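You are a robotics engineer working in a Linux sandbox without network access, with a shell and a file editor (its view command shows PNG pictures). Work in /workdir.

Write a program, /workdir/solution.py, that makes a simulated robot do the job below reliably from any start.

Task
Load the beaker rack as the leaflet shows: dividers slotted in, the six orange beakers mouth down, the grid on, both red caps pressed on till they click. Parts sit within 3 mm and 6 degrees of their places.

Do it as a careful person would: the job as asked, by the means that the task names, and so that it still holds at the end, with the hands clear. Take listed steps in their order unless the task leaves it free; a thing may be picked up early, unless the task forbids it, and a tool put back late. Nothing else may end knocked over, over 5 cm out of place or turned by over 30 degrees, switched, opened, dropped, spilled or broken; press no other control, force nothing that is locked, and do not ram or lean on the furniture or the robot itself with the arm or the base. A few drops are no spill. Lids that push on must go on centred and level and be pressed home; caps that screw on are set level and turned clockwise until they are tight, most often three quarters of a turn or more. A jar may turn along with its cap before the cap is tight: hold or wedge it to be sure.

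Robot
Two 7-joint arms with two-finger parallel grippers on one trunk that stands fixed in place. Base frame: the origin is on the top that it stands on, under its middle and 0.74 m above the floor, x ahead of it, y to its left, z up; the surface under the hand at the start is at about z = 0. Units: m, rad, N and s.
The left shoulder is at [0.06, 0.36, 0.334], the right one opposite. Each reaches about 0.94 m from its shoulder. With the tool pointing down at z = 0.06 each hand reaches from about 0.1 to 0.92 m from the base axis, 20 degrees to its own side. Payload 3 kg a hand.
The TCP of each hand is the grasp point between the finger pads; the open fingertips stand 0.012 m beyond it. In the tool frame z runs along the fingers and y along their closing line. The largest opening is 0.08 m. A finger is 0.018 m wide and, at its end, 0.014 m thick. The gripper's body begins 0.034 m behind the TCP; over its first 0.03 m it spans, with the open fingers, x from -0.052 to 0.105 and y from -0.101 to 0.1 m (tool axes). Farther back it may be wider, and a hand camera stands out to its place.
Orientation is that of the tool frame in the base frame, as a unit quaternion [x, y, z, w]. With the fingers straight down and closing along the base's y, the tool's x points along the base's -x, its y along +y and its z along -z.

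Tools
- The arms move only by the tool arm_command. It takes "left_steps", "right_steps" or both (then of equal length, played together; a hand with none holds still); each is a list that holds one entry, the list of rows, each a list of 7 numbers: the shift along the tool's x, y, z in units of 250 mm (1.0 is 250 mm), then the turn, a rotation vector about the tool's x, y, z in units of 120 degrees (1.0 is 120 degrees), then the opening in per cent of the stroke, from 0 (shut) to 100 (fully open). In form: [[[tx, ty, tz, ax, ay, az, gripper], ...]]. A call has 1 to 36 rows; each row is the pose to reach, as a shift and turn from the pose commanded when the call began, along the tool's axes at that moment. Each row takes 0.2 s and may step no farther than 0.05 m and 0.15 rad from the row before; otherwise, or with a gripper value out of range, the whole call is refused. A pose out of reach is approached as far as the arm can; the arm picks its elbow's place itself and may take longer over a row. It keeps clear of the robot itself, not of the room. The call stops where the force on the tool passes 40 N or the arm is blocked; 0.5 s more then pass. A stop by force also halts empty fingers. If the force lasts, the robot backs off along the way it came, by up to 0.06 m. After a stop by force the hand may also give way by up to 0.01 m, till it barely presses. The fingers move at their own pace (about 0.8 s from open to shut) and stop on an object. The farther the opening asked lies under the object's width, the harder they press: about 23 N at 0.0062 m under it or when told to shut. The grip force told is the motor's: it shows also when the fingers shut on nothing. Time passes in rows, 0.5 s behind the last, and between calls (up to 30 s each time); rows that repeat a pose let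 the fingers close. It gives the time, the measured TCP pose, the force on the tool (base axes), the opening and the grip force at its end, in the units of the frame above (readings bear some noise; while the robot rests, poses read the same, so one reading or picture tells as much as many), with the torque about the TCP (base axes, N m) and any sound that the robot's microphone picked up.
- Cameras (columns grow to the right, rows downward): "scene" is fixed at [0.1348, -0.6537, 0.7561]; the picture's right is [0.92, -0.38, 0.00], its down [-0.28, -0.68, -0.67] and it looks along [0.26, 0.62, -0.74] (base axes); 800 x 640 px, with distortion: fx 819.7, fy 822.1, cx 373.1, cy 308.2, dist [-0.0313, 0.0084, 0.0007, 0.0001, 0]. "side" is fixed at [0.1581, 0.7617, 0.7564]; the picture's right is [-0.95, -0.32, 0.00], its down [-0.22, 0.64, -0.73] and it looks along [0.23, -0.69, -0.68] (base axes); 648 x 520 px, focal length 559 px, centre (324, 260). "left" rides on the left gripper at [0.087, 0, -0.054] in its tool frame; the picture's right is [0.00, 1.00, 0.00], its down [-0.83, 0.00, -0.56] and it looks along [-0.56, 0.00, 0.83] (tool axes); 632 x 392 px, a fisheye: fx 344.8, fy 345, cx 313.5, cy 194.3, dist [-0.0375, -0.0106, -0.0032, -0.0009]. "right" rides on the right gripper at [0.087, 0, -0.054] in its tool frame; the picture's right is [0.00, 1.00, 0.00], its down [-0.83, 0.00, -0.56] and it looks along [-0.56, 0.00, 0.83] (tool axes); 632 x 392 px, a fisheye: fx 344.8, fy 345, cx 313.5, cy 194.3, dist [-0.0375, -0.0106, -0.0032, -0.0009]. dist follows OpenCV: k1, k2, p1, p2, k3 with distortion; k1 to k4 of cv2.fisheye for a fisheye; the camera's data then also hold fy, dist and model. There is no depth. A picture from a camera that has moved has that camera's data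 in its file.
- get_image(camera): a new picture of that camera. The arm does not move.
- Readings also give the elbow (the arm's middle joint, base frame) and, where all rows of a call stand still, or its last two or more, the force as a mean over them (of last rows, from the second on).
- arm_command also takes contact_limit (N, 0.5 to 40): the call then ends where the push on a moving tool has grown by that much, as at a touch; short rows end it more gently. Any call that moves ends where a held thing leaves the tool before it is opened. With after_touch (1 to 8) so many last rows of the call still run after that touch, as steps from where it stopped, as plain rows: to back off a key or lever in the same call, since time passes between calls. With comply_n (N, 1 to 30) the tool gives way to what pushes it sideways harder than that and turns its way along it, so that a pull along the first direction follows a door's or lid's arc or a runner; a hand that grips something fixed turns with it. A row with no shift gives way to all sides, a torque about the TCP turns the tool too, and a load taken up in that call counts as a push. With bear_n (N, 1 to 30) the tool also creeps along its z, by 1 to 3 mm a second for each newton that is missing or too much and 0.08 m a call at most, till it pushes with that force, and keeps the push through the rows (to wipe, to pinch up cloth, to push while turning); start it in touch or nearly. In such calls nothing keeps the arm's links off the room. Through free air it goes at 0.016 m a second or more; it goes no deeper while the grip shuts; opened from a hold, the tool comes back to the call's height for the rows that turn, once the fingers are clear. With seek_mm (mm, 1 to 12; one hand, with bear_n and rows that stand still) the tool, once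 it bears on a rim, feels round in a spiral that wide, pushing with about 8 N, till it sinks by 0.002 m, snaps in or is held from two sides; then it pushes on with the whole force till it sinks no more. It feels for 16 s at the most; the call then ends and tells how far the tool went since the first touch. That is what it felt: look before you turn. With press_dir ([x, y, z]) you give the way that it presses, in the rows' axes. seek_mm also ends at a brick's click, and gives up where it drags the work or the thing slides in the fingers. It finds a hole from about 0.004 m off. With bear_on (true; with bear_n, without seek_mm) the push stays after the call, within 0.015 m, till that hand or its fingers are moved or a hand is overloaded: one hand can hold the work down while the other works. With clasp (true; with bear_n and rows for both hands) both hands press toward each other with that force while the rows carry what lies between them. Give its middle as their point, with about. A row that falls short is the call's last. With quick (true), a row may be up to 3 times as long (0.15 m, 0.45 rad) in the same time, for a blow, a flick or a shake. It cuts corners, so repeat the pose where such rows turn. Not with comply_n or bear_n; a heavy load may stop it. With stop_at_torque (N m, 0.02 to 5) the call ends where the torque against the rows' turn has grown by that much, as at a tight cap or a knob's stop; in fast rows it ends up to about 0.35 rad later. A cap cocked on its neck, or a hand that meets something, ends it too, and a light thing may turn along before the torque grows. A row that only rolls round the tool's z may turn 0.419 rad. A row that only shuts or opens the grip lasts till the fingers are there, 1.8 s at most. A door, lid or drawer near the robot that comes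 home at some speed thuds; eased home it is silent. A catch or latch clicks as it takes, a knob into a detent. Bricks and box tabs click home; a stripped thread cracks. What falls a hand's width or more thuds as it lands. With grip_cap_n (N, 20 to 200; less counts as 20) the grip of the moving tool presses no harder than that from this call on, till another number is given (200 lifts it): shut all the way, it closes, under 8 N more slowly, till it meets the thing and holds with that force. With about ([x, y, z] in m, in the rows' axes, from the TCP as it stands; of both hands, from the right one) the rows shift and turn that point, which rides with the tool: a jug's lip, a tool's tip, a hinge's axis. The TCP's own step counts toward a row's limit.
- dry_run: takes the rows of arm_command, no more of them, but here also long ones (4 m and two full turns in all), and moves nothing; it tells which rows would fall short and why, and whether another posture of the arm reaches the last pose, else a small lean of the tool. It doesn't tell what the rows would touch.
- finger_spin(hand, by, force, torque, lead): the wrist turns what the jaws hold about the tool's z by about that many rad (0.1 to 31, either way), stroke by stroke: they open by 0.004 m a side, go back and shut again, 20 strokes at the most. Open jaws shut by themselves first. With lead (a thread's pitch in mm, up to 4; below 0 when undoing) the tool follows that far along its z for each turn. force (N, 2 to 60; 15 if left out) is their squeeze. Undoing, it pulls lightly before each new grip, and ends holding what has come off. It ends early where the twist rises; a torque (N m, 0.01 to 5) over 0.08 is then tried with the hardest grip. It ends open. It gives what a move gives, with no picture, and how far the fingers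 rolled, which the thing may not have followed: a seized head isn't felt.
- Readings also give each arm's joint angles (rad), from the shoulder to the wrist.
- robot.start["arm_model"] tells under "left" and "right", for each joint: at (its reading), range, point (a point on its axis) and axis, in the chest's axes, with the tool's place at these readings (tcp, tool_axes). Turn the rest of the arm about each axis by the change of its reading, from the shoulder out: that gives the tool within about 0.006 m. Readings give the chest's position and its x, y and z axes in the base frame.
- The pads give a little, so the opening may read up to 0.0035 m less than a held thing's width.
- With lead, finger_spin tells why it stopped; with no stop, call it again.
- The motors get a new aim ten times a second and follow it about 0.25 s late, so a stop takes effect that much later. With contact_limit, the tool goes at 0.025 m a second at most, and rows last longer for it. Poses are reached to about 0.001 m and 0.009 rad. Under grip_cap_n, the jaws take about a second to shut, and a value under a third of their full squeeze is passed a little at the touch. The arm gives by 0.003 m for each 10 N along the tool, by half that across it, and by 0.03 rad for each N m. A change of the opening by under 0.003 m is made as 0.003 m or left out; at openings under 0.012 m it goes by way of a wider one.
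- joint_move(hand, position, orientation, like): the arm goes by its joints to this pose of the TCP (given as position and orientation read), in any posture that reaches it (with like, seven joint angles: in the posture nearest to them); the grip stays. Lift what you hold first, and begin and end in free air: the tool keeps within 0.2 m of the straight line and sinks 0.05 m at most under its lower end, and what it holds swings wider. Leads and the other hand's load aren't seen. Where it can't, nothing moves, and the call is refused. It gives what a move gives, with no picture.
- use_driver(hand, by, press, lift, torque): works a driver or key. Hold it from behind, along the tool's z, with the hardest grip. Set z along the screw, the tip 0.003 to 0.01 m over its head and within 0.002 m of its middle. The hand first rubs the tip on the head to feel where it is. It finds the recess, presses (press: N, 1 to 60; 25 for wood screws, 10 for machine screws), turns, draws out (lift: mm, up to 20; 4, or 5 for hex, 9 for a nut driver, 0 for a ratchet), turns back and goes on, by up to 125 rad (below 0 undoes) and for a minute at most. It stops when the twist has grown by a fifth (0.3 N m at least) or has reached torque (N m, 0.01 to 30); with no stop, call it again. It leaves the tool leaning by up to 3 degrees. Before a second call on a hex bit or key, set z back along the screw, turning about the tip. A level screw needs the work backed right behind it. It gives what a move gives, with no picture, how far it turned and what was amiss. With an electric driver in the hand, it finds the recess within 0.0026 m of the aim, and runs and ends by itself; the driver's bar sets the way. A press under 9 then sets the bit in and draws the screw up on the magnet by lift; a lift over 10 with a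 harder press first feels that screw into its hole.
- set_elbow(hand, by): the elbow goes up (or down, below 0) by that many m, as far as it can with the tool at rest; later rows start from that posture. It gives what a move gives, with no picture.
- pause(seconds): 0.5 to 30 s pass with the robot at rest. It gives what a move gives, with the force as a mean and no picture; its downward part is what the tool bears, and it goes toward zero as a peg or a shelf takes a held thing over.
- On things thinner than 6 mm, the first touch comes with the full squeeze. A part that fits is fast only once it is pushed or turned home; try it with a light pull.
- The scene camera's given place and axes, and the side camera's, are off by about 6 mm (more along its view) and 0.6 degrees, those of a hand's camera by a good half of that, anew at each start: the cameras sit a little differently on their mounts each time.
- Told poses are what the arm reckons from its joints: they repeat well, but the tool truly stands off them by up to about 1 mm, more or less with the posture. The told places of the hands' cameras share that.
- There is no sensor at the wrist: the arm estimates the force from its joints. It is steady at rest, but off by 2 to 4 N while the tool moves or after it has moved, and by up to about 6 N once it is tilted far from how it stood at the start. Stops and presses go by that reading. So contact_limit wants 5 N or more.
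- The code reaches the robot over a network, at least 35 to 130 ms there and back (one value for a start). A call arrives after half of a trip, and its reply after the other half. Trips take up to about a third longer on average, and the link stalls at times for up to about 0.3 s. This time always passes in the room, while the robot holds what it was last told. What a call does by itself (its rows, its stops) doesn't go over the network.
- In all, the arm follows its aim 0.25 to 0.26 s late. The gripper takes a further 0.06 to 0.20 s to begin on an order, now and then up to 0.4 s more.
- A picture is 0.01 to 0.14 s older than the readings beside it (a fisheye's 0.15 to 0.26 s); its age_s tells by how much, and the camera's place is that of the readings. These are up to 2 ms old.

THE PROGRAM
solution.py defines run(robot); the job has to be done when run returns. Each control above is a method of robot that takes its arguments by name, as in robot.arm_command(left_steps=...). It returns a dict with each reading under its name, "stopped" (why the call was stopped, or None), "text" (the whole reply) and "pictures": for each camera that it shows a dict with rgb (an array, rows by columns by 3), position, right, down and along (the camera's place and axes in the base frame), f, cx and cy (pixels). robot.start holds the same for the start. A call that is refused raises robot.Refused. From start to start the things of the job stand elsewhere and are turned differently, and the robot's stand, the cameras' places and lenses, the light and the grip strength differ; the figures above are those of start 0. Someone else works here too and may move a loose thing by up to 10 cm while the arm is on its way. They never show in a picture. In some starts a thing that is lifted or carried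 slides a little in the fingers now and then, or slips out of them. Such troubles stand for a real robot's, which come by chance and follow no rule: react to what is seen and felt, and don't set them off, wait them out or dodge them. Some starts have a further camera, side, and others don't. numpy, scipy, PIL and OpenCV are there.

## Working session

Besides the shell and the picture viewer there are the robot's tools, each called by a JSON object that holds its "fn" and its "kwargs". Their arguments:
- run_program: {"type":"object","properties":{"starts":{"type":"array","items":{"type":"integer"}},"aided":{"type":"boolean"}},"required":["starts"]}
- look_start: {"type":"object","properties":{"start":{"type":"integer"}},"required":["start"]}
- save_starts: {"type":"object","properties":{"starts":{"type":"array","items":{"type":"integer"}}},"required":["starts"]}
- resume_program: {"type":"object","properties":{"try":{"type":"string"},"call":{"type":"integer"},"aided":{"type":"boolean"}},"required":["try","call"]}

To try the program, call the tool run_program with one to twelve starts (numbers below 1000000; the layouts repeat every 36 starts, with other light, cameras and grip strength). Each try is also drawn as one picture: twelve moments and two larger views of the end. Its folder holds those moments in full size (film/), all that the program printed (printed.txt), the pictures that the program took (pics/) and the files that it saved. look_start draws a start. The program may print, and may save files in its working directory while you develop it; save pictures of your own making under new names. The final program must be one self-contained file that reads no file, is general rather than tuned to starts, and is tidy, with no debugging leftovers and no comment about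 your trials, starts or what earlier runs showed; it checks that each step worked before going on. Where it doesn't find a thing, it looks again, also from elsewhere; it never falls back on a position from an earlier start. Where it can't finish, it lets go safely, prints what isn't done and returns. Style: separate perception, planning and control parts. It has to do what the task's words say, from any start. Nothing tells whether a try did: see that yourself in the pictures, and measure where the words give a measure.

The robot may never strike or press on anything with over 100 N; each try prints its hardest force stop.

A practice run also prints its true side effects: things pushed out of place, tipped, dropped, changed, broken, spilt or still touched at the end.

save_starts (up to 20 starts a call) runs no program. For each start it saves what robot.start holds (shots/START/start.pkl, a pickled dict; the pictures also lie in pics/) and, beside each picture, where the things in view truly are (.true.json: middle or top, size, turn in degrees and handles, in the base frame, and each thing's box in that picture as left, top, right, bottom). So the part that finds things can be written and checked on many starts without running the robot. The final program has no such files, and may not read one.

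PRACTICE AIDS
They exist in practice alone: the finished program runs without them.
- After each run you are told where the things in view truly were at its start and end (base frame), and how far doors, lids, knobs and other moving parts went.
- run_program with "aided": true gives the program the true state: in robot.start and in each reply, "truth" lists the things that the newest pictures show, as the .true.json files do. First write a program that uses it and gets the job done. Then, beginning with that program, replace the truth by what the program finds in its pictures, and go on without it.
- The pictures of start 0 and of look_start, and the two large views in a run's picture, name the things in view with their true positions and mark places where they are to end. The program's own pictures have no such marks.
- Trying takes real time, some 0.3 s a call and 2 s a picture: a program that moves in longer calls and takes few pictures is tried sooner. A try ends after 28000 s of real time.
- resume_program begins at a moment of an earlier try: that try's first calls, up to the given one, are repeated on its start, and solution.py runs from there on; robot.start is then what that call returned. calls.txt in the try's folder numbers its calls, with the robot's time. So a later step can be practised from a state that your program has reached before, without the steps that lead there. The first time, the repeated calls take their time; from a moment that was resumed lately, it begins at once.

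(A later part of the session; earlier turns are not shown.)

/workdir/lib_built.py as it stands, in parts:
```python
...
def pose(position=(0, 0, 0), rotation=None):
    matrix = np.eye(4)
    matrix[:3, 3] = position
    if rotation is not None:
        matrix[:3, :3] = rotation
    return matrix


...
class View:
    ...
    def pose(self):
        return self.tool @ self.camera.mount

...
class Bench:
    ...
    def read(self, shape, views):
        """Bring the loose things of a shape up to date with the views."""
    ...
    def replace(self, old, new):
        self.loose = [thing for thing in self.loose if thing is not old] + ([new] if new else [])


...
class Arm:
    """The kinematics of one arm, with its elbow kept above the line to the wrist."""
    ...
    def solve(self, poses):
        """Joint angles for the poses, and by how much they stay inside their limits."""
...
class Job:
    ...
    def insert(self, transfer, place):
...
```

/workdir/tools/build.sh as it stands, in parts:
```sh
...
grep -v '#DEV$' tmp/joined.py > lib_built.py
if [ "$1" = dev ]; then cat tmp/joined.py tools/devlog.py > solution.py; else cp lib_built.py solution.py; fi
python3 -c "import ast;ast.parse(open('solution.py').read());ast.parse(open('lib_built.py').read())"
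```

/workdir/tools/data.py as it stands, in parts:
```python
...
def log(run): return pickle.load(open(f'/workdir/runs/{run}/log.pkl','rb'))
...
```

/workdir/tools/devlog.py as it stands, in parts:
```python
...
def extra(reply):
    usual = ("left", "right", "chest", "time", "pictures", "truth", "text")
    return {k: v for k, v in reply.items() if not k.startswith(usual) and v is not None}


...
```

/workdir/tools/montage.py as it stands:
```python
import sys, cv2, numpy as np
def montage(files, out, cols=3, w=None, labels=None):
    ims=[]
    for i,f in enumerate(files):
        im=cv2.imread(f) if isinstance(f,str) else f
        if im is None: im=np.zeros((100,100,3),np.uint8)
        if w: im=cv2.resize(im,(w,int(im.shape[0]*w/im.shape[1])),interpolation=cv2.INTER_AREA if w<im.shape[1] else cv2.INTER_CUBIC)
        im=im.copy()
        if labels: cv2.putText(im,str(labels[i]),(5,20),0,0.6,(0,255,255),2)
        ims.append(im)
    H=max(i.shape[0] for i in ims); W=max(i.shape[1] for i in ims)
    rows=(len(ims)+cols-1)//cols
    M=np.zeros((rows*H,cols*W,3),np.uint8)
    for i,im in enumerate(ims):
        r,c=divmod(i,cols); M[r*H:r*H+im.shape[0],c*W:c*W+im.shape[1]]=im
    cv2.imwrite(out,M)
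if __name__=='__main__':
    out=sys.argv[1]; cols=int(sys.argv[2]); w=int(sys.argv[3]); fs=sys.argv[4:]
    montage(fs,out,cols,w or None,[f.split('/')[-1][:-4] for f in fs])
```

```bash
cd /workdir; for r in runs/011_*; do echo == $r; grep -E "SETBACK|SKIP|again|  > |Trace|Error|pressed|inserted True" $r/notes.txt | cut -c1-260; done
```

```text
== runs/011_start0
#54     > {'stopped': 'stopped in row 6 (right hand): the held thing left the tool; the commanded pose is now the measured one', 'stopped in row 6 (right hand)': 'the held thing left the tool; the commanded pose is now the measured one'}
#54 SETBACK the right arm was stopped: stopped in row 6 (right hand): the held thing left the tool; the commanded pose is now the measured one [337.7 225.6 178.6]
#65 again long divider(0.3324 0.2283 0.0084 y-0.1 l0.4 s0.89)
#83     > {'stopped': "stopped in row 28 (right hand): the force on the tool changed by as much as was asked; the commanded pose now lies on the row's line, as far along as the tool got", 'stopped in row 28 (right hand)': "the force on the tool changed by as m
#83 inserted True [0.6 -0.9 0.5 -0.0 0.2 -0.1] [ 0.4 -1.2  2.5] 0.0041
#227     > {'stopped': "stopped in row 34 (left hand): the force on the tool changed by as much as was asked; the commanded pose now lies on the row's line, as far along as the tool got", 'stopped in row 34 (left hand)': "the force on the tool changed by as mu
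#227 inserted True [-1.4 0.9 3.3 0.2 0.2 -0.1] [-0.8  1.   1. ] 0.0474
#244     > {'stopped': 'stopped in row 6 (left hand): the held thing left the tool; the commanded pose is now the measured one', 'heard': 'thud', 'stopped in row 6 (left hand)': 'the held thing left the tool; the commanded pose is now the measured one'}
#244 SETBACK the left arm was stopped: stopped in row 6 (left hand): the held thing left the tool; the commanded pose is now the measured one [ 342.3 -267.6  208.8]
#255 again beaker(0.2217 -0.2939 -0.0002 y0.0 l0.1 s0.99) beaker(0.0766 0.1617 -0.0003 y0.0 l0.1 s0.55)
#279 SKIP beaker beaker(0.0766 0.1617 -0.0003 y0.0 l0.1 s0.55)
#299     > {'stopped': "stopped in row 7 (right hand): the force on the tool changed by as much as was asked; the commanded pose now lies on the row's line, as far along as the tool got", 'stopped in row 7 (right hand)': "the force on the tool changed by as mu
#299 inserted True [-1.1 -1.6 22.5 0.1 -0.3 -0.2] [-1.8 -0.8  0.6] 0.0596
#325     > {'stopped': "stopped in row 9 (left hand): the force on the tool changed by as much as was asked; the commanded pose now lies on the row's line, as far along as the tool got", 'stopped in row 9 (left hand)': "the force on the tool changed by as much
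#325 inserted True [1.4 2.2 13.5 0.1 0.1 -0.2] [-0.3 -2.3  2.7] 0.0189
#327     > {'stopped': "stopped in row 18 (left hand): the force on the tool changed by as much as was asked; the commanded pose now lies on the row's line, as far along as the tool got", 'stopped in row 18 (left hand)': "the force on the tool changed by as mu
#327 pressed True [-0.1 1.4 8.1 0.1 0.2 -0.1] [ 0.8 -1.   3.2] 0.0189
#351     > {'stopped': "stopped in row 11 (left hand): the force on the tool changed by as much as was asked; the commanded pose now lies on the row's line, as far along as the tool got", 'stopped in row 11 (left hand)': "the force on the tool changed by as mu
#351 inserted True [0.6 0.4 4.5 0.1 0.0 -0.1] [-3.5  0.   0.9] 0.0192
#353     > {'stopped': "stopped in row 11 (left hand): the force on the tool changed by as much as was asked; the commanded pose now lies on the row's line, as far along as the tool got", 'heard': 'snap', 'stopped in row 11 (left hand)': "the force on the tool
#353 pressed True [0.7 0.4 2.4 0.3 0.0 -0.2] [-5.1 -2.   2.7] 0.0192
== runs/011_start10
#254     > {'stopped': "stopped in row 35 (right hand): the force on the tool changed by as much as was asked; the commanded pose now lies on the row's line, as far along as the tool got", 'stopped in row 35 (right hand)': "the force on the tool changed by as 
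#254 inserted True [0.3 0.3 0.2 0.2 0.1 -0.1] [ 1.6 -0.6  3.2] 0.0468
#285 SETBACK the left arm was stopped: the arm fell short of its aim [415.7 264.9 170.2]
#296 again cap(0.4414 0.2854 -0.0006 y0.0 l0.0 s1.00) cap(0.3410 0.2370 -0.0002 y0.0 l0.2 s0.99)
#314     > {'stopped': "stopped in row 13 (left hand): the force on the tool changed by as much as was asked; the commanded pose now lies on the row's line, as far along as the tool got", 'stopped in row 13 (left hand)': "the force on the tool changed by as mu
#314 inserted True [-0.5 0.6 1.4 -0.3 -0.3 -0.1] [ 0.4 -0.8  1.1] 0.0187
#316     > {'stopped': "stopped in row 13 (left hand): the force on the tool changed by as much as was asked; the commanded pose now lies on the row's line, as far along as the tool got", 'heard': 'snap', 'stopped in row 13 (left hand)': "the force on the tool
#316 pressed True [-0.5 0.9 -1.0 -0.0 0.3 0.0] [-1.6  0.2  4. ] 0.0185
#342     > {'heard': 'snap'}
#342 pressed False [-1.1 -1.6 -4.5 0.1 0.3 -0.1] [ 3.4  7.8 22.9] 0.0189
== runs/011_start11
#81     > {'stopped': "stopped in row 28 (left hand): the force on the tool changed by as much as was asked; the commanded pose now lies on the row's line, as far along as the tool got", 'stopped in row 28 (left hand)': "the force on the tool changed by as muc
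#81 inserted True [-0.5 -0.3 3.0 -0.1 -0.1 -0.0] [0.6 0.2 1.7] 0.0035
#296     > {'stopped': "stopped in row 9 (right hand): the force on the tool changed by as much as was asked; the commanded pose now lies on the row's line, as far along as the tool got", 'stopped in row 9 (right hand)': "the force on the tool changed by as mu
#296 inserted True [1.4 -0.0 13.8 0.2 0.3 -0.1] [ 0.5 -0.9  2.4] 0.0191
#298     > {'heard': 'snap'}
#298 pressed False [0.2 0.2 -2.9 0.1 -0.4 0.1] [-6.7 -6.4 24.9] 0.0191
#323     > {'stopped': "stopped in row 10 (left hand): the force on the tool changed by as much as was asked; the commanded pose now lies on the row's line, as far along as the tool got", 'stopped in row 10 (left hand)': "the force on the tool changed by as mu
#323 inserted True [-0.5 -0.2 12.7 0.1 0.3 -0.2] [-0.9 -0.3  1.8] 0.0191
#325 pressed False [0.9 -1.9 -3.1 -0.5 -0.1 0.2] [ 2.3  3.8 20.4] 0.0188
== runs/011_start12
== runs/011_start2
#154     > {'stopped': "stopped in row 34 (left hand): the force on the tool changed by as much as was asked; the commanded pose now lies on the row's line, as far along as the tool got", 'stopped in row 34 (left hand)': "the force on the tool changed by as mu
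#154 inserted True [-0.7 -0.2 -0.1 -0.1 0.1 -0.3] [-2.2  0.4  0.8] 0.0465
#217 SETBACK the fingers met something [ 183.4 -218.7  175.5]
#228 again beaker(0.1824 -0.2187 -0.0011 y0.0 l0.1 s1.00) beaker(0.2158 -0.3331 -0.0005 y-0.0 l0.1 s0.99)
#234 SETBACK the fingers met something [ 182.8 -218.4  175.6]
#245 again beaker(0.1824 -0.2187 -0.0009 y0.0 l0.1 s0.99) beaker(0.2159 -0.3332 -0.0003 y0.0 l0.0 s0.99)
#251 SETBACK the fingers met something [ 182.  -219.1  175.8]
#262 again beaker(0.1823 -0.2188 -0.0012 y-0.0 l0.2 s1.00) beaker(0.2157 -0.3333 -0.0007 y0.0 l0.1 s1.00)
#268 SETBACK the fingers met something [ 182.1 -218.2  175.4]
#279 again beaker(0.1823 -0.2187 -0.0010 y0.0 l0.1 s0.99) beaker(0.2158 -0.3332 -0.0006 y-0.0 l0.1 s0.99)
#285 SETBACK the fingers met something [ 181.8 -218.9  175.8]
#296 again beaker(0.1825 -0.2188 -0.0012 y-0.0 l0.2 s0.99) beaker(0.2160 -0.3332 -0.0008 y0.0 l0.1 s0.99)
#302 SETBACK the fingers met something [ 182.5 -217.9  176.2]
== runs/011_start3
#173 SETBACK the fingers missed the beaker [ 297.9 -171.7   72.5]
#184 again beaker(0.3121 -0.2704 -0.0007 y0.0 l0.1 s1.00) beaker(0.1888 -0.2845 -0.0007 y0.0 l0.1 s1.00) beaker(0.2479 -0.1712 -0.0008 y-0.0 l0.3 s0.95) beaker(0.4115 -0.2846 -0.0008 y0.0 l0.2 s0.93)
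#252     > {'stopped': "stopped in row 36 (left hand): the force on the tool changed by as much as was asked; the commanded pose now lies on the row's line, as far along as the tool got", 'stopped in row 36 (left hand)': "the force on the tool changed by as mu
#252 inserted True [0.5 0.2 -1.7 0.1 -0.2 -0.1] [-0.1  0.7 -1.6] 0.0472
#258 SKIP beaker beaker(0.1888 -0.2845 -0.0007 y0.0 l0.1 s1.00)
#277     > {'stopped': "stopped in row 7 (right hand): the force on the tool changed by as much as was asked; the commanded pose now lies on the row's line, as far along as the tool got", 'stopped in row 7 (right hand)': "the force on the tool changed by as mu
#277 inserted True [0.9 0.3 21.5 -0.2 -0.2 -0.1] [ 0.4 -1.8  1.6] 0.06
#303     > {'stopped': "stopped in row 9 (left hand): the force on the tool changed by as much as was asked; the commanded pose now lies on the row's line, as far along as the tool got", 'stopped in row 9 (left hand)': "the force on the tool changed by as much
#303 inserted True [-1.1 1.6 14.2 0.1 0.2 -0.2] [-2.5  2.1 -0.7] 0.0188
#305     > {'stopped': "stopped in row 25 (left hand): the force on the tool changed by as much as was asked; the commanded pose now lies on the row's line, as far along as the tool got", 'heard': 'snap', 'stopped in row 25 (left hand)': "the force on the tool
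#305 pressed True [-1.3 -0.5 1.9 0.0 0.3 -0.1] [ 1.  -0.1  0.1] 0.0188
#311 SKIP cap cap(0.3631 -0.1612 -0.0012 y-0.0 l0.2 s1.00)
== runs/011_start5
#59     > {'stopped': "stopped in row 29 (right hand): the force on the tool changed by as much as was asked; the commanded pose now lies on the row's line, as far along as the tool got", 'stopped in row 29 (right hand)': "the force on the tool changed by as m
#59 inserted True [0.1 0.2 0.5 -0.1 0.1 -0.2] [-0.1 -0.1  1.7] 0.004
#122 SETBACK the fingers missed the beaker [ 481.3 -211.8   71.4]
#133 again beaker(0.3351 -0.3431 -0.0008 y-0.0 l0.0 s1.00) beaker(0.4597 -0.3360 -0.0011 y0.0 l0.1 s1.00) beaker(0.4253 -0.2058 -0.0013 y-0.0 l0.3 s0.95) beaker(0.3390 -0.2183 -0.0011 y0.0 l0.2 s0.91) beaker(0.2501 -0.2308 -0.0026 y-0.0 l0.3 s0.80) beaker(0.14
#252 SKIP beaker beaker(0.1490 -0.2361 -0.0031 y-0.0 l0.2 s0.66)
#269     > {'stopped': "stopped in row 18 (right hand): the force on the tool changed by as much as was asked; the commanded pose now lies on the row's line, as far along as the tool got", 'stopped in row 18 (right hand)': "the force on the tool changed by as 
#269 inserted True [0.2 0.2 0.9 0.2 -0.1 0.2] [-1.2 -2.1  3.8] 0.06
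#294     > {'heard': 'snap'}
#294 pressed False [1.7 0.0 -1.6 0.3 -0.1 -0.4] [  0.8 -10.6  24.3] 0.0192
#319     > {'stopped': "stopped in row 7 (left hand): the force on the tool changed by as much as was asked; the commanded pose now lies on the row's line, as far along as the tool got", 'stopped in row 7 (left hand)': "the force on the tool changed by as much
#319 inserted True [-0.7 -1.2 17.5 -0.5 -0.3 -0.2] [0.  0.9 1.5] 0.0192
#321     > {'stopped': "stopped in row 25 (left hand): the force on the tool changed by as much as was asked; the commanded pose now lies on the row's line, as far along as the tool got", 'heard': 'snap', 'stopped in row 25 (left hand)': "the force on the tool
#321 pressed True [-0.3 -1.1 1.4 -0.1 -0.2 0.2] [0.8 1.3 2.3] 0.0192
== runs/011_start7
#59     > {'stopped': "stopped in row 28 (right hand): the force on the tool changed by as much as was asked; the commanded pose now lies on the row's line, as far along as the tool got", 'stopped in row 28 (right hand)': "the force on the tool changed by as m
#59 inserted True [0.7 0.1 1.3 0.0 -0.1 -0.1] [-0.4  2.3  1.3] 0.0042
#78     > {'stopped': 'stopped in row 5 (left hand): the held thing left the tool; the commanded pose is now the measured one', 'heard': 'thud', 'stopped in row 5 (left hand)': 'the held thing left the tool; the commanded pose is now the measured one'}
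#78 SETBACK the left arm was stopped: stopped in row 5 (left hand): the held thing left the tool; the commanded pose is now the measured one [327.5 119.3 187.3]
#89 again short divider(0.3338 0.2819 0.0073 y-179.4 l0.7 s0.85)
#106     > {'stopped': "stopped in row 8 (left hand): the force on the tool changed by as much as was asked; the commanded pose now lies on the row's line, as far along as the tool got", 'stopped in row 8 (left hand)': "the force on the tool changed by as much
#106 inserted True [0.1 -0.8 43.7 -0.2 -0.2 0.1] [ 0.6 -1.7 -2.4] 0.0042
#112 SKIP short divider
#187 SETBACK the left hand has no clear way [ 200.2 -175.3  223. ]
```

```bash
cd /workdir && python3 - <<'E'
p='tools/devlog.py'; s=open(p).read()
s=s.replace('''    return {k: v for k, v in reply.items() if not k.startswith(usual) and v is not None}''','''    return {k: str(v)[11:75] if k == "stopped" else v for k, v in reply.items() if not k.startswith(usual + ("stopped in",)) and v is not None}''')
open(p,'w').write(s)
E
for r in 0 7; do echo == $r; grep -vE "  > |survey|cal " runs/011_start$r/notes.txt | cut -c1-200; done
```

```text
== 0
#47 pick right long divider(0.3370 0.2303 0.0073 y0.0 l2.7 s0.76) moved [1.7 -0.3 1.6 0.1 0.0 -0.2] grip [0.0 0.0 49.0 -0.0 -168.0 -0.0] 6.11 [0.69, 0.95]
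#51 gripped 0.0041 23.9 [ 0.6 -1.6  1.9]
#52 reference 117 1 [0.4 0.2 -3.0 0.0 1.2 0.2]
#54 SETBACK the right arm was stopped: stopped in row 6 (right hand): the held thing left the tool; the commanded pose is now the measured one [337.7 225.6 178.6]
#65 again long divider(0.3324 0.2283 0.0084 y-0.1 l0.4 s0.89)
#70 pick right long divider(0.3328 0.2282 0.0084 y-0.0 l0.2 s0.93) moved [0.4 -0.1 0.0 0.0 0.2 0.1] grip [0.0 0.0 49.0 -0.0 -168.0 -0.0] 6.1 [0.9, 1.0]
#74 gripped 0.0041 22.7 [-0.5  0.3  0.6]
#75 reference 110 0.93 [2.1 0.4 -4.5 0.2 -3.3 -0.1]
#79   rack 850 0.99 [-0.1 0.1 0.1 0.0 -0.0 -0.2] load 107 0.98 [-2.0 -0.3 2.1 0.2 0.1 0.1] 0.0041
#81   rack 705 0.95 [0.4 0.1 0.1 -0.0 -0.1 0.0] load 108 0.99 [-1.8 -0.2 1.8 0.3 -0.9 0.0] 0.0041
#83 inserted True [0.6 -0.9 0.5 -0.0 0.2 -0.1] [ 0.4 -1.2  2.5] 0.0041
#89 placed 253 0.93 [-0.7 -0.7 1.1 0.2 0.3 0.0]
#95 pick left short divider(0.3377 0.2790 0.0084 y0.1 l0.9 s0.94) moved [2.2 -1.1 0.4 -1.2 0.0 0.3] grip [27.0 0.0 50.0 -0.0 -156.0 -0.0] 5.12 [0.99, 0.99]
#99 gripped 0.0041 23.6 [-3.5  0.5  1.3]
#100 reference 44 0.98 [-0.5 0.0 1.7 -0.0 -2.1 0.0]
#104   rack 938 0.96 [0.6 -0.3 -0.3 0.0 0.1 0.2] load 44 0.98 [-0.7 0.0 3.1 0.0 2.5 -0.2] 0.0041
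#106   rack 903 0.93 [0.3 0.1 -0.0 0.1 0.1 -0.0] load 43 0.95 [-7.1 0.1 0.0 0.0 2.2 -0.1] 0.0041
#108 inserted False [-1.5 0.9 2.3 0.3 0.1 0.0] [-1.   0.2  6.3] 0.0041
#114 placed 68 1 [-0.3 1.0 -1.5 -0.1 -0.0 0.5]
#118 pick left short divider(0.3341 0.3318 0.0085 y0.2 l0.5 s0.92) moved [-1.4 -0.4 0.6 -0.4 -0.0 0.3] grip [27.0 0.0 50.0 -0.0 -156.0 -0.0] 4.84 [0.99, 1.0]
#122 gripped 0.0041 22.9 [-2.6  1.   2.4]
#123 reference 48 0.98 [0.2 0.1 -0.7 0.0 -2.1 -0.1]
#127   rack 879 0.94 [-1.1 -1.4 0.3 -0.1 -0.0 0.5] load 44 1 [-1.0 -0.0 3.5 -0.0 0.3 0.1] 0.0041
#129   rack 797 0.93 [0.4 0.3 0.2 0.0 0.1 -0.0] load 44 1 [-1.2 0.1 4.6 0.0 0.6 0.0] 0.0041
#131 inserted False [-1.5 0.8 2.0 0.3 0.2 0.3] [0.3 0.6 6.1] 0.0041
#137 placed 66 1 [0.7 1.4 -1.9 -0.1 -0.0 0.6]
#143 pick right beaker(0.4718 -0.1636 -0.0006 y-0.0 l0.2 s1.00) moved [-1.4 -0.5 -0.3 -0.1 0.3 -0.0] grip [0.0 0.0 74.0 0.0 180.0 0.0] 5.95 [1.0, 1.0]
#147 gripped 0.0466 22.8 [ 1.3 -1.7  0.2]
#148 reference 62 1 [-0.8 -0.0 -1.9 0.2 1.6 0.1]
#152   rack 424 0.89 [-1.0 0.8 -0.5 0.0 -0.2 0.4] load 63 0.98 [0.5 0.1 -0.1 0.1 -0.3 0.2] 0.0466
#154   rack 324 0.84 [-0.1 -0.1 -0.1 -0.0 -0.0 0.0] load 63 1 [2.0 -0.0 -0.4 0.1 -1.5 0.1] 0.0466
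#156 inserted False [-0.3 -0.0 -2.3 -0.1 0.0 -0.1] [ 0.2 -0.9  1.4] 0.0466
#162 placed 63 0.83 [-1.4 -0.7 -1.5 0.7 -0.4 0.0]
#166 pick right beaker(0.4587 -0.2495 -0.0006 y-0.0 l0.2 s0.98) moved [-1.4 0.5 0.3 0.1 0.1 0.0] grip [0.0 0.0 74.0 0.0 180.0 0.0] 5.81 [1.0, 0.97]
#170 gripped 0.0466 23.2 [-1.3 -0.4  1.3]
#171 reference 64 1 [0.6 0.1 -1.7 0.0 1.0 0.1]
#175   rack 597 0.81 [-0.0 -0.5 -0.5 0.5 -0.3 -0.1] load 64 1 [0.3 -0.0 2.8 -0.0 -0.1 0.1] 0.0462
#177   rack 461 0.72 [0.1 0.1 0.5 0.3 -0.4 0.0] load 64 0.78 [0.1 -0.0 2.7 -0.1 0.1 0.1] 0.0462
#179 inserted False [-0.2 0.1 0.6 -0.1 0.2 0.1] [-1.4 -3.6  7.1] 0.0462
#185 placed 65 0.77 [-0.4 1.5 -1.2 -0.3 0.9 -0.0]
#190 pick left beaker(0.1718 -0.1826 -0.0000 y-0.0 l0.2 s1.00) moved [-1.6 0.7 -0.0 0.3 0.1 0.0] grip [0.0 0.0 74.0 0.0 180.0 0.0] 5.75 [1.0, 1.0]
#194 gripped 0.0474 22.8 [-2.8 -1.3  1.9]
#195 reference 68 0.85 [1.2 0.0 2.8 0.0 0.6 -0.2]
#199   rack 546 0.86 [0.4 0.1 -0.3 -0.5 0.6 0.3] load 69 0.96 [-0.1 -0.0 -0.3 0.1 0.4 -0.1] 0.0474
#201   rack 406 0.81 [-0.2 0.1 0.3 -0.2 0.1 0.0] load 70 0.93 [0.0 -0.1 -0.2 -0.0 0.2 -0.1] 0.0474
#203 inserted False [-2.3 0.3 2.7 0.1 0.3 0.1] [0.9 0.1 8.5] 0.0474
#209 placed 57 0.95 [-2.6 0.4 0.4 0.4 -0.3 -0.0]
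#214 pick left beaker(0.3118 -0.1734 -0.0003 y-0.0 l0.2 s1.00) moved [-1.3 0.3 -0.3 0.3 0.4 0.0] grip [0.0 0.0 74.0 0.0 180.0 0.0] 5.19 [1.0, 1.0]
#218 gripped 0.0474 23.1 [-2.4 -0.9  2.4]
#219 reference 70 0.87 [1.6 0.0 3.4 -0.3 0.5 0.1]
#223   rack 522 0.82 [-0.2 0.1 0.4 0.1 -0.0 -0.0] load 69 0.77 [0.3 -0.0 0.0 -0.0 -0.2 0.0] 0.0474
#225   rack 407 0.78 [0.2 -0.0 0.2 -0.0 -0.0 0.0] load 68 0.93 [-1.3 0.3 0.3 0.2 1.1 -0.3] 0.0474
#227 inserted True [-1.4 0.9 3.3 0.2 0.2 -0.1] [-0.8  1.   1. ] 0.0474
#233 placed 63 0.78 [-0.9 1.8 -0.9 0.3 0.2 -0.0]
#237 pick left beaker(0.3417 -0.2681 -0.0002 y0.0 l0.2 s1.00) moved [-0.4 -0.0 0.3 0.0 -0.3 0.0] grip [0.0 0.0 74.0 -0.0 -168.0 -0.0] 4.83 [1.0, 1.0]
#241 gripped 0.0477 22.4 [-1.7 -0.8  1.9]
#242 reference 65 0.98 [-0.9 0.0 -1.5 0.2 0.3 0.1]
#244 SETBACK the left arm was stopped: stopped in row 6 (left hand): the held thing left the tool; the commanded pose is now the measured one [ 342.3 -267.6  208.8]
#255 again beaker(0.2217 -0.2939 -0.0002 y0.0 l0.1 s0.99) beaker(0.0766 0.1617 -0.0003 y0.0 l0.1 s0.55)
#260 pick left beaker(0.2216 -0.2935 -0.0007 y0.0 l0.2 s1.00) moved [-0.2 0.4 -0.5 0.1 -0.3 0.0] grip [0.0 0.0 74.0 0.0 168.0 0.0] 4.51 [1.0, 1.0]
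#264 gripped 0.0474 23.3 [-1.6 -1.6  1.6]
#265 reference 68 0.93 [-0.8 0.1 -1.3 0.1 1.0 -0.6]
#269   rack 358 0.88 [-0.3 -0.6 -0.3 -0.0 -0.0 0.0] load 66 0.85 [-0.1 -0.0 0.0 0.0 0.2 -0.1] 0.0474
#271   rack 304 0.77 [0.1 0.1 0.3 -0.1 0.1 -0.0] load 68 0.85 [0.4 0.0 -0.2 0.0 -0.3 -0.4] 0.0474
#273 inserted False [-1.1 -0.7 -1.1 0.0 0.1 0.1] [-1.  -0.3  5.7] 0.047
#279 placed 57 0.88 [0.2 0.3 -0.4 0.3 -0.4 0.0]
#279 SKIP beaker beaker(0.0766 0.1617 -0.0003 y0.0 l0.1 s0.55)
#285 pick right grid(0.4781 0.0784 0.0007 y91.1 l0.3 s0.99) moved [-0.2 0.5 -0.7 0.1 0.2 -0.1] grip [0.0 0.0 21.0 -127.3 127.3 0.0] 6.13 [1.0, 0.99]
#289 gripped 0.0596 23.1 [ 1.6 -0.4 -0.8]
#290 reference 326 0.96 [1.4 0.2 1.8 0.3 -0.3 0.2]
#295   rack 381 0.84 [-0.2 0.1 -0.4 0.0 -0.0 -0.1] load 326 0.94 [0.1 -0.1 -0.0 -0.0 -0.2 0.0] 0.0596
#297   rack 353 0.85 [0.2 -0.1 0.1 -0.0 0.1 -0.0] load 326 0.94 [0.1 -0.0 -0.0 -0.0 -0.2 0.0] 0.0596
#299 inserted True [-1.1 -1.6 22.5 0.1 -0.3 -0.2] [-1.8 -0.8  0.6] 0.0596
#305 placed 436 0.93 [0.5 0.9 1.1 0.0 0.0 -0.0]
#311 pick left cap(0.5886 0.3477 -0.0003 y-0.0 l0.1 s0.94) moved [-0.3 -0.8 -1.0 -0.0 -0.0 -0.0] grip [0.0 0.0 16.0 0.0 180.0 0.0] 4.82 [1.0, 0.88]
#315 gripped 0.0189 22.9 [-2.1 -0.5  1.6]
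#316 reference 32 1 [-3.8 0.0 0.8 0.0 2.4 -0.0]
#321   rack 219 0.88 [0.2 0.8 -0.1 0.0 0.2 0.2] load 32 0.81 [-0.1 -0.0 0.2 -0.0 -1.2 0.0] 0.0189
#323   rack 210 0.88 [-0.1 -0.1 -0.2 -0.0 0.0 -0.0] load 32 0.91 [-0.0 0.0 0.1 0.0 0.1 -0.0] 0.0189
#325 inserted True [1.4 2.2 13.5 0.1 0.1 -0.2] [-0.3 -2.3  2.7] 0.0189
#327 pressed True [-0.1 1.4 8.1 0.1 0.2 -0.1] [ 0.8 -1.   3.2] 0.0189
#333 placed 60 0.28 [2.2 -3.2 3.2 0.1 0.1 -0.0]
#338 pick left cap(0.3444 0.4232 0.0000 y0.0 l0.2 s0.97) moved [0.7 0.2 -0.4 0.0 -0.0 0.0] grip [0.0 0.0 16.0 -0.0 -156.0 -0.0] 1.93 [1.0, 0.95]
#342 gripped 0.0192 22.8 [-3.6 -0.4  2.7]
#343 reference 31 0.94 [-1.6 0.1 0.2 0.0 2.8 0.0]
#347   rack 262 0.79 [-1.6 -0.7 0.0 0.0 -0.1 0.1] load 31 0.87 [-0.8 -0.0 0.4 0.0 1.2 -0.0] 0.0192
#349   rack 226 0.79 [-1.2 0.6 -1.0 0.0 -0.1 -0.0] load 31 0.97 [-1.1 -0.0 0.5 0.0 2.3 0.0] 0.0192
#351 inserted True [0.6 0.4 4.5 0.1 0.0 -0.1] [-3.5  0.   0.9] 0.0192
#353 pressed True [0.7 0.4 2.4 0.3 0.0 -0.2] [-5.1 -2.   2.7] 0.0192
#359 placed 42 0.83 [-1.8 1.1 -3.0 0.2 0.1 -0.0]
== 7
#46 pick right long divider(0.3337 0.1788 0.0091 y-179.9 l1.3 s0.96) moved [0.2 -1.8 0.1 -1.2 -0.0 -0.3] grip [0.0 0.0 49.0 -0.0 -168.0 -0.0] 6.13 [0.96, 0.96]
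#50 gripped 0.0042 23.9 [ 0.8  1.4 -0.7]
#51 reference 50 1 [0.1 0.3 -0.5 0.1 -1.5 -0.0]
#55   rack 862 0.98 [0.1 0.2 0.8 -0.1 -0.1 -0.2] load 50 0.9 [-0.9 -0.0 -0.4 0.0 0.8 -0.0] 0.0042
#57   rack 729 0.98 [0.2 0.3 0.2 0.0 -0.1 0.0] load 50 0.94 [1.6 -0.0 -0.2 0.0 0.7 -0.0] 0.0042
#59 inserted True [0.7 0.1 1.3 0.0 -0.1 -0.1] [-0.4  2.3  1.3] 0.0042
#65 placed 110 0.94 [-1.7 0.3 2.5 -0.2 0.8 0.0]
#70 pick left short divider(0.3336 0.2324 0.0074 y-179.7 l2.7 s0.97) moved [0.1 0.1 0.1 0.1 0.0 -0.1] grip [27.0 0.0 50.0 -0.0 -156.0 -0.0] 5.18 [0.99, 0.93]
#74 gripped 0.0042 24.1 [-0.2 -1.1  0.7]
#75 reference 107 0.77 [-2.7 0.3 0.7 0.4 -2.2 -0.1]
#78 SETBACK the left arm was stopped: stopped in row 5 (left hand): the held thing left the tool; the commanded pose is now the measured one [327.5 119.3 187.3]
#89 again short divider(0.3338 0.2819 0.0073 y-179.4 l0.7 s0.85)
#93 pick left short divider(0.3333 0.2875 0.0074 y-179.7 l1.7 s0.88) moved [0.5 -5.5 0.1 -1.4 0.0 -0.2] grip [27.0 0.0 50.0 -0.0 -156.0 -0.0] 5.19 [0.99, 0.99]
#97 gripped 0.0042 24.1 [-0.6 -9.  -1.1]
#98 reference 106 0.6 [-0.2 0.1 -4.0 0.7 -3.6 0.4]
#102   rack 924 0.95 [0.2 -0.3 -1.0 0.1 -0.0 0.3] load 106 0.83 [-1.8 0.3 4.3 -0.1 1.9 -0.3] 0.0042
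#104   rack 881 0.94 [0.1 -0.2 0.2 -0.0 -0.0 0.0] load 108 0.82 [-0.3 0.2 4.3 -0.2 0.2 -0.2] 0.0042
#106 inserted True [0.1 -0.8 43.7 -0.2 -0.2 0.1] [ 0.6 -1.7 -2.4] 0.0042
#112 placed 157 0.83 [4.6 -1.6 3.9 -0.6 0.0 0.2]
#112 SKIP short divider
#116 pick left beaker(0.3530 -0.2255 0.0001 y0.0 l0.1 s1.00) moved [-1.3 0.3 0.3 0.2 -0.0 0.0] grip [0.0 0.0 74.0 0.0 180.0 0.0] 6.21 [1.0, 1.0]
#120 gripped 0.0475 24.5 [-0.2 -0.5  0. ]
#121 reference 62 0.92 [-1.2 0.3 -0.3 0.1 0.7 -0.0]
#125   rack 678 0.8 [0.0 1.1 -0.5 0.0 -0.1 -0.1] load 61 0.98 [-1.0 0.1 0.1 0.0 1.1 -0.0] 0.0475
#127   rack 539 0.76 [-0.1 0.2 0.0 -0.1 -0.0 -0.0] load 62 1 [-0.5 -0.1 -0.1 -0.2 0.8 -0.1] 0.0475
#129 inserted False [0.5 0.7 0.1 0.0 0.3 0.1] [-2.3 -0.5  2. ] 0.0475
#135 placed 68 0.84 [-0.3 0.6 1.4 -0.0 0.4 -0.0]
#141 pick right beaker(0.4569 -0.2245 0.0003 y0.0 l0.2 s1.00) moved [-1.8 -0.3 1.3 -0.1 0.1 0.0] grip [0.0 0.0 74.0 -0.0 -168.0 -0.0] 6.17 [1.0, 1.0]
#145 gripped 0.0471 24.3 [-2.2  2.6 -3.2]
#146 reference 64 0.97 [-0.6 0.2 -0.3 -0.0 0.3 -0.1]
#150   rack 682 0.83 [-0.1 -1.0 0.7 -0.0 0.1 -0.2] load 64 0.95 [-0.4 -0.1 -0.0 -0.0 0.4 -0.1] 0.0471
#152   rack 547 0.8 [0.3 0.4 0.3 0.0 -0.0 -0.0] load 64 0.98 [-0.4 0.1 0.3 -0.1 0.8 -0.2] 0.0467
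#154 inserted False [1.2 -0.4 -0.5 0.1 0.2 0.1] [-2.5  2.4  0.4] 0.0467
#160 placed 70 0.69 [0.3 -0.2 1.0 -0.1 0.1 0.0]
#164 pick right beaker(0.4443 -0.3635 -0.0004 y-0.0 l0.2 s1.00) moved [-0.6 -0.1 -1.1 -0.2 0.3 0.0] grip [0.0 0.0 74.0 0.0 180.0 0.0] 5.88 [1.0, 1.0]
#168 gripped 0.0475 23.5 [-0.5  2.7 -0.8]
#169 reference 64 1 [-1.5 0.3 -0.8 -0.1 1.1 -0.2]
#173   rack 469 0.87 [-0.5 -0.8 0.7 0.0 0.3 0.1] load 64 0.84 [0.8 0.0 -0.2 -0.0 -0.4 0.1] 0.0475
#175   rack 338 0.82 [0.1 -0.2 -0.0 -0.0 0.1 -0.0] load 64 0.77 [-0.0 0.1 -0.5 0.1 0.5 -0.1] 0.0475
#177 inserted False [1.2 -0.0 -0.9 0.1 0.1 -0.1] [-1.   0.3  1.9] 0.0475
#183 placed 68 0.9 [1.2 -0.2 0.6 0.1 -0.2 0.0]
#187 SETBACK the left hand has no clear way [ 200.2 -175.3  223. ]
#188 REFUSED 100.24999999999999 is not a number from 0 to 100
```

```bash
cd /workdir && cat > tmp/show.py <<'E'
import sys; sys.path.insert(0,'tools')
import data, numpy as np, lib_built as L
np.set_printoptions(precision=2,suppress=True,linewidth=200)
lg=data.log(sys.argv[1]); st=lg[0][2]; arms={s:L.Arm(st,s) for s in L.SIDES}
for k in range(int(sys.argv[2]),int(sys.argv[3])+1):
    n,kw,r=lg[k]
    if n=='get_image': continue
    side='left' if 'left_steps' in kw or kw.get('hand')=='left' else 'right'
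    if side+'_position' not in r: print(k,r); continue
    P=L.pose(r[side+'_position'],L.Rotation.from_quat(r[side+'_orientation']).as_matrix())
    a,room=arms[side].solve([P])
    print(k,side,len(kw.get(side+'_steps',[[]])[0]),{a:b for a,b in kw.items() if 'steps' not in a},'t%.1f'%r['time'],np.array(r[side+'_position'])*1e3,'q',np.array(r[side+'_joint angles']),'mine',a[0],'F',r[side+'_ft_force'],(r['stopped'] or '')[:90])
    if len(sys.argv)>4: print('     ',r['text'][:int(sys.argv[4])].replace('\n',' | '))
E
python3 tmp/show.py 011_start12 28 33; python3 tmp/show.py 011_start12 33 33 500;  python3 tmp/show.py 011_start10 281 285;python3 tmp/show.py 011_start10 285 285 500; python3 tmp/show.py 011_start2 212 217; python3 tmp/show.py 011_start2 217 217 500
```

```text
29 right 22 {} t75.0 [ 329.7 -660.6  340.5] q [-0.34 -0.5  -0.46  2.5  -0.24  1.11  0.14] mine [-0.84 -0.45  0.    2.5   0.    1.08 -0.06] F [-0.4, 0.4, -0.9] 
30 left 23 {} t80.5 [525.1 191.9 240.6] q [ 1.94 -0.94 -1.44  2.32 -1.07  1.23 -0.99] mine [ 0.35 -0.05  0.    2.41 -0.05  0.74 -1.69] F [0.1, 1.6, 0.7] 
31 left 16 {} t84.2 [343.1 -86.9 171.9] q [ 2.77 -1.06 -1.64  2.24 -1.29  1.18 -1.85] mine [ 1.01  0.16  0.    2.35 -0.08  0.55 -2.59] F [-0.1, 1.5, -2.4] 
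33 left 18 {} t85.9 [329.1 -91.1 172.3] q [ 2.86 -1.2  -1.57  2.23 -1.46  1.48 -1.3 ] mine [ 1.07  0.16  0.    2.33 -0.37  0.62 -1.87] F [-2.2, 2.3, -0.3] 
33 left 18 {} t85.9 [329.1 -91.1 172.3] q [ 2.86 -1.2  -1.57  2.23 -1.46  1.48 -1.3 ] mine [ 1.07  0.16  0.    2.33 -0.37  0.62 -1.87] F [-2.2, 2.3, -0.3] 
      time: 85.9 | left_position: [0.3291, -0.0911, 0.1723] | left_orientation: [0.993, -0.046, 0.105, -0.033] | left_ft_force: [-2.2, 2.3, -0.3] | left_moment: [-0.21, -0.29, -0.04] | left_width: 0.0799 | left_finger_force: 0.0 | left_joint angles: [2.857, -1.203, -1.574, 2.227, -1.461, 1.475, -1.297] | left_elbow: [0.366, 0.3639, 0.4481] | left hand out of reach, approached as far as the arm can: row 5 (row 5: joint 1 at its end (1 is at the shoulder); short by 0.003 m and 0.105 rad) | right_position: [0.33, -0.6604, 0
281 left 5 {} t635.4 [ 222.1 -124.2  140.6] q [-0.86 -0.39  2.15  2.35  0.53  0.64 -1.63] mine [ 1.25  0.2   0.    2.37 -0.03  0.56 -1.23] F [-0.2, -0.6, 0.8] 
282 left 2 {} t636.3 [ 221.8 -124.1  149.3] q [-0.84 -0.37  2.12  2.35  0.5   0.65 -1.61] mine [ 1.25  0.18  0.    2.37 -0.03  0.58 -1.23] F [0.6, -0.9, 1.1] 
283 left 4 {} t637.7 [ 221.9 -124.1  149.2] q [-0.84 -0.37  2.12  2.35  0.5   0.65 -1.61] mine [ 1.25  0.18  0.    2.37 -0.03  0.58 -1.23] F [0.6, -0.9, 1.2] 
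285 left 20 {} t645.5 [415.7 264.9 170.2] q [-2.12  0.38  2.14  2.88 -1.95  0.3  -1.26] mine [ 0.08 -0.18  0.    2.78 -2.19  0.04 -0.84] F [0.9, 0.3, 1.7] 
285 left 20 {} t645.5 [415.7 264.9 170.2] q [-2.12  0.38  2.14  2.88 -1.95  0.3  -1.26] mine [ 0.08 -0.18  0.    2.78 -2.19  0.04 -0.84] F [0.9, 0.3, 1.7] 
      time: 645.5 | left_position: [0.4157, 0.2649, 0.1702] | left_orientation: [0.96, 0.016, 0.281, 0.011] | left_ft_force: [0.9, 0.3, 1.7] | left_moment: [-0.03, 0.06, -0.24] | left_width: 0.0797 | left_finger_force: 0.1 | left_joint angles: [-2.119, 0.377, 2.143, 2.875, -1.953, 0.305, -1.262] | left_elbow: [0.08, 0.46, 0.644] | left hand out of reach, approached as far as the arm can: row 16 (row 16: the arm would meet the robot's body; short by 0.01 m and 0.017 rad) | right_position: [0.3303, -0.6602, 0.3397] | right_o
212 left 30 {} t515.6 [ 196.6 -167.9  252.2] q [-0.79 -0.24  2.08  2.11  0.2   1.   -0.65] mine [ 1.33  0.12  0.    2.11 -0.05  0.98 -0.47] F [-1.9, -0.2, 0.0] 
214 left 14 {} t519.2 [ 183.2 -218.9  208.7] q [-1.15 -0.37  2.42  2.02  0.57  0.92 -1.94] mine [ 1.32  0.28  0.    2.04  0.28  0.84 -1.75] F [-0.6, 0.7, 0.7] 
216 left 3 {} t520.9 [ 183.2 -218.9  208.6] q [-1.15 -0.37  2.42  2.02  0.57  0.92 -1.93] mine [ 1.32  0.28  0.    2.04  0.28  0.84 -1.75] F [-0.6, 0.7, 0.7] 
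217 left 14 {'contact_limit': 8} t523.8 [ 183.4 -218.7  175.5] q [-1.48 -0.36  2.79  2.05  0.46  0.81 -1.88] mine [ 1.32  0.33  0.    2.06  0.3   0.77 -1.77] F [-0.5, 0.6, -0.3] 
217 left 14 {'contact_limit': 8} t523.8 [ 183.4 -218.7  175.5] q [-1.48 -0.36  2.79  2.05  0.46  0.81 -1.88] mine [ 1.32  0.33  0.    2.06  0.3   0.77 -1.77] F [-0.5, 0.6, -0.3] 
      time: 523.8 | left_position: [0.1834, -0.2187, 0.1755] | left_orientation: [0.986, 0.134, -0.103, 0.015] | left_ft_force: [-0.5, 0.6, -0.3] | left_moment: [-0.11, -0.04, 0.01] | left_width: 0.0655 | left_finger_force: 0.0 | left_joint angles: [-1.482, -0.358, 2.786, 2.046, 0.464, 0.81, -1.878] | left_elbow: [0.0721, 0.1748, 0.6031] | left hand out of reach, approached as far as the arm can: row 5 (row 5: the arm would meet the other arm; short by 0.01 m and 0.0 rad) | right_position: [0.3308, -0.66, 0.3408] | right_o
```

```bash
cd /workdir && cat > tmp/pics.py <<'E'
import sys; sys.path.insert(0,'tools')
import data, cv2, numpy as np, glob
from montage import montage
run=sys.argv[1]; lg=data.log(run); files=[f for f in sorted(glob.glob(f'/workdir/runs/{run}/pics/*.png')) if '/000_' not in f]
idx=[k for k,(n,kw,r) in enumerate(lg) if n=='get_image']; F=dict(zip(idx,files))
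sel=[k for k in idx if any(int(a.split('-')[0])<=k<=int(a.split('-')[-1]) for a in sys.argv[3:])]
ims=[cv2.imread(F[k]) for k in sel]
ims=[(255*(i/255.)**0.7).astype(np.uint8) for i in ims]
cols=int(sys.argv[2])
montage(ims,'tmp/a.png',cols,min(632,1500//cols),sel); print(sel)
E
python3 tmp/pics.py 011_start0 3 295-333
```

```text
[295, 297, 300, 305, 309, 311, 316, 321, 323, 326, 328, 333]
```

View /workdir/tmp/a.png

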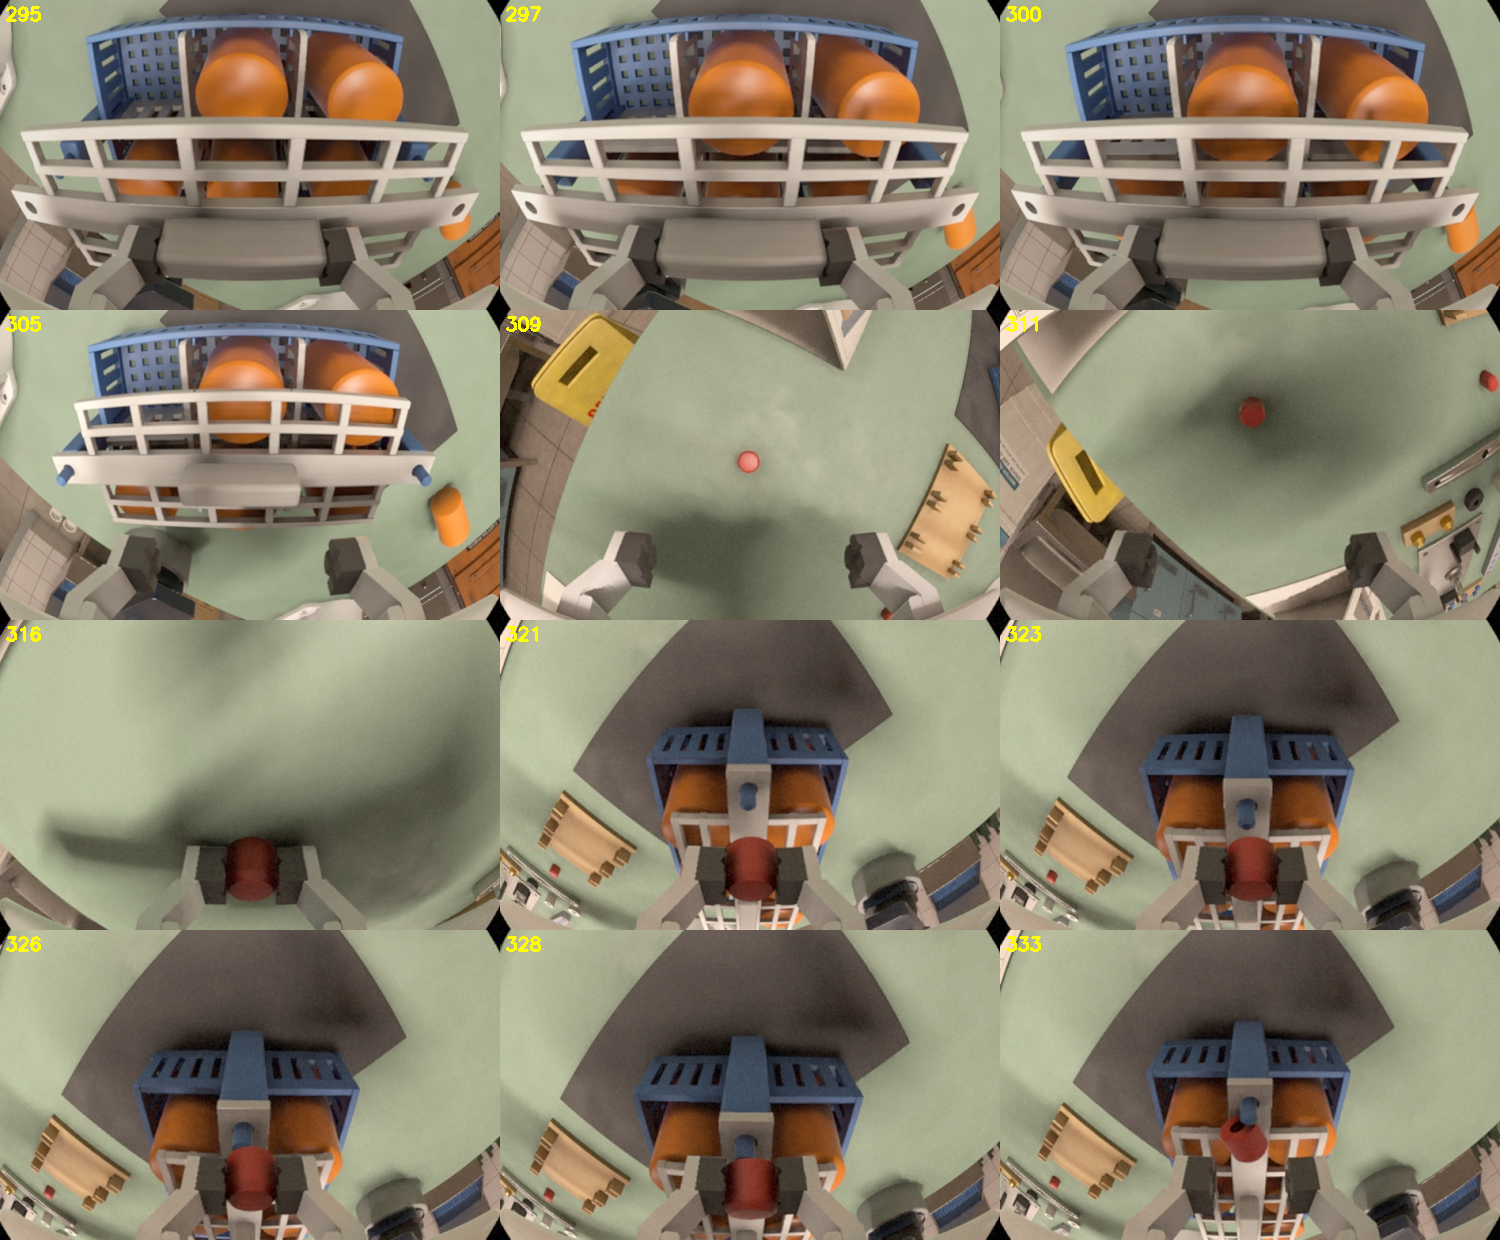

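```bash
cd /workdir && cat > tmp/zoom.py <<'E'
import sys; sys.path.insert(0,'tools')
import data, cv2, numpy as np, glob
from montage import montage
ims=[];lab=[]
for a in sys.argv[3:]:
    run,k,x,y=a.split(':'); lg=data.log(run); files=[f for f in sorted(glob.glob(f'/workdir/runs/{run}/pics/*.png')) if '/000_' not in f]
    idx=[k for k,(n,kw,r) in enumerate(lg) if n=='get_image']; F=dict(zip(idx,files))
    r=int(sys.argv[2]); im=cv2.imread(F[int(k)]); x=int(np.clip(int(x),r,632-r)); y=int(np.clip(int(y),r,392-r))
    im=im[y-r:y+r,x-r:x+r]; im=(255*(im/max(120,im.max()))**0.7).astype(np.uint8)
    ims.append(im); lab.append(k)
montage(ims,'tmp/a.png',int(sys.argv[1]),1500//int(sys.argv[1]),lab)
E
grep -E "pick.*cap|inserted|placed|rack" runs/011_start11/notes.txt | tail -11 | cut -c1-150; python3 tmp/zoom.py 4 60 011_start0:323:315:280 011_start0:333:312:240 011_start0:316:316:315 011_start0:305:535:205 011_start11:294:315:280 011_start11:304:315:240 011_start11:321:315:280 011_start11:331:315:240
```

```text
#277 placed 370 0.83 [0.5 0.1 1.4 -0.1 0.1 0.3]
#282 pick right cap(0.1846 0.0487 -0.0004 y-0.0 l0.1 s0.99) moved [-0.5 -0.6 -1.6 0.0 0.0 0.0] grip [0.0 0.0 16.0 0.0 180.0 0.0] 4.94 [1.0, 0.98]
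#292   rack 167 0.82 [2.0 0.1 1.2 0.1 -0.0 -0.2] load 32 0.81 [-0.0 -0.1 0.0 0.0 -0.8 -0.0] 0.0191
#294   rack 153 0.8 [2.4 -0.0 1.9 0.0 -0.1 0.1] load 32 0.81 [0.4 -0.1 0.1 0.0 -3.0 0.0] 0.0191
#296 inserted True [1.4 -0.0 13.8 0.2 0.3 -0.1] [ 0.5 -0.9  2.4] 0.0191
#304 placed 60 1 [2.3 0.4 2.1 0.4 0.1 0.0]
#310 pick left cap(0.5109 0.1725 -0.0004 y0.0 l0.0 s1.00) moved [-0.9 0.7 0.7 -0.1 -0.1 -0.0] grip [0.0 0.0 16.0 0.0 180.0 0.0] 4.2 [1.0, 1.0]
#319   rack 97 0.35 [2.6 -4.0 1.1 -0.0 0.1 0.4] load 32 0.78 [-0.4 0.0 0.3 -0.0 -0.4 -0.0] 0.0191
#321   rack 93 0.37 [1.6 -4.8 0.8 0.0 0.1 -0.1] load 32 0.91 [-0.2 -0.0 0.2 -0.0 -0.3 0.0] 0.0191
#323 inserted True [-0.5 -0.2 12.7 0.1 0.3 -0.2] [-0.9 -0.3  1.8] 0.0191
#331 placed 60 0.2 [-4.6 -0.9 -0.7 0.1 -0.1 -0.0]
```

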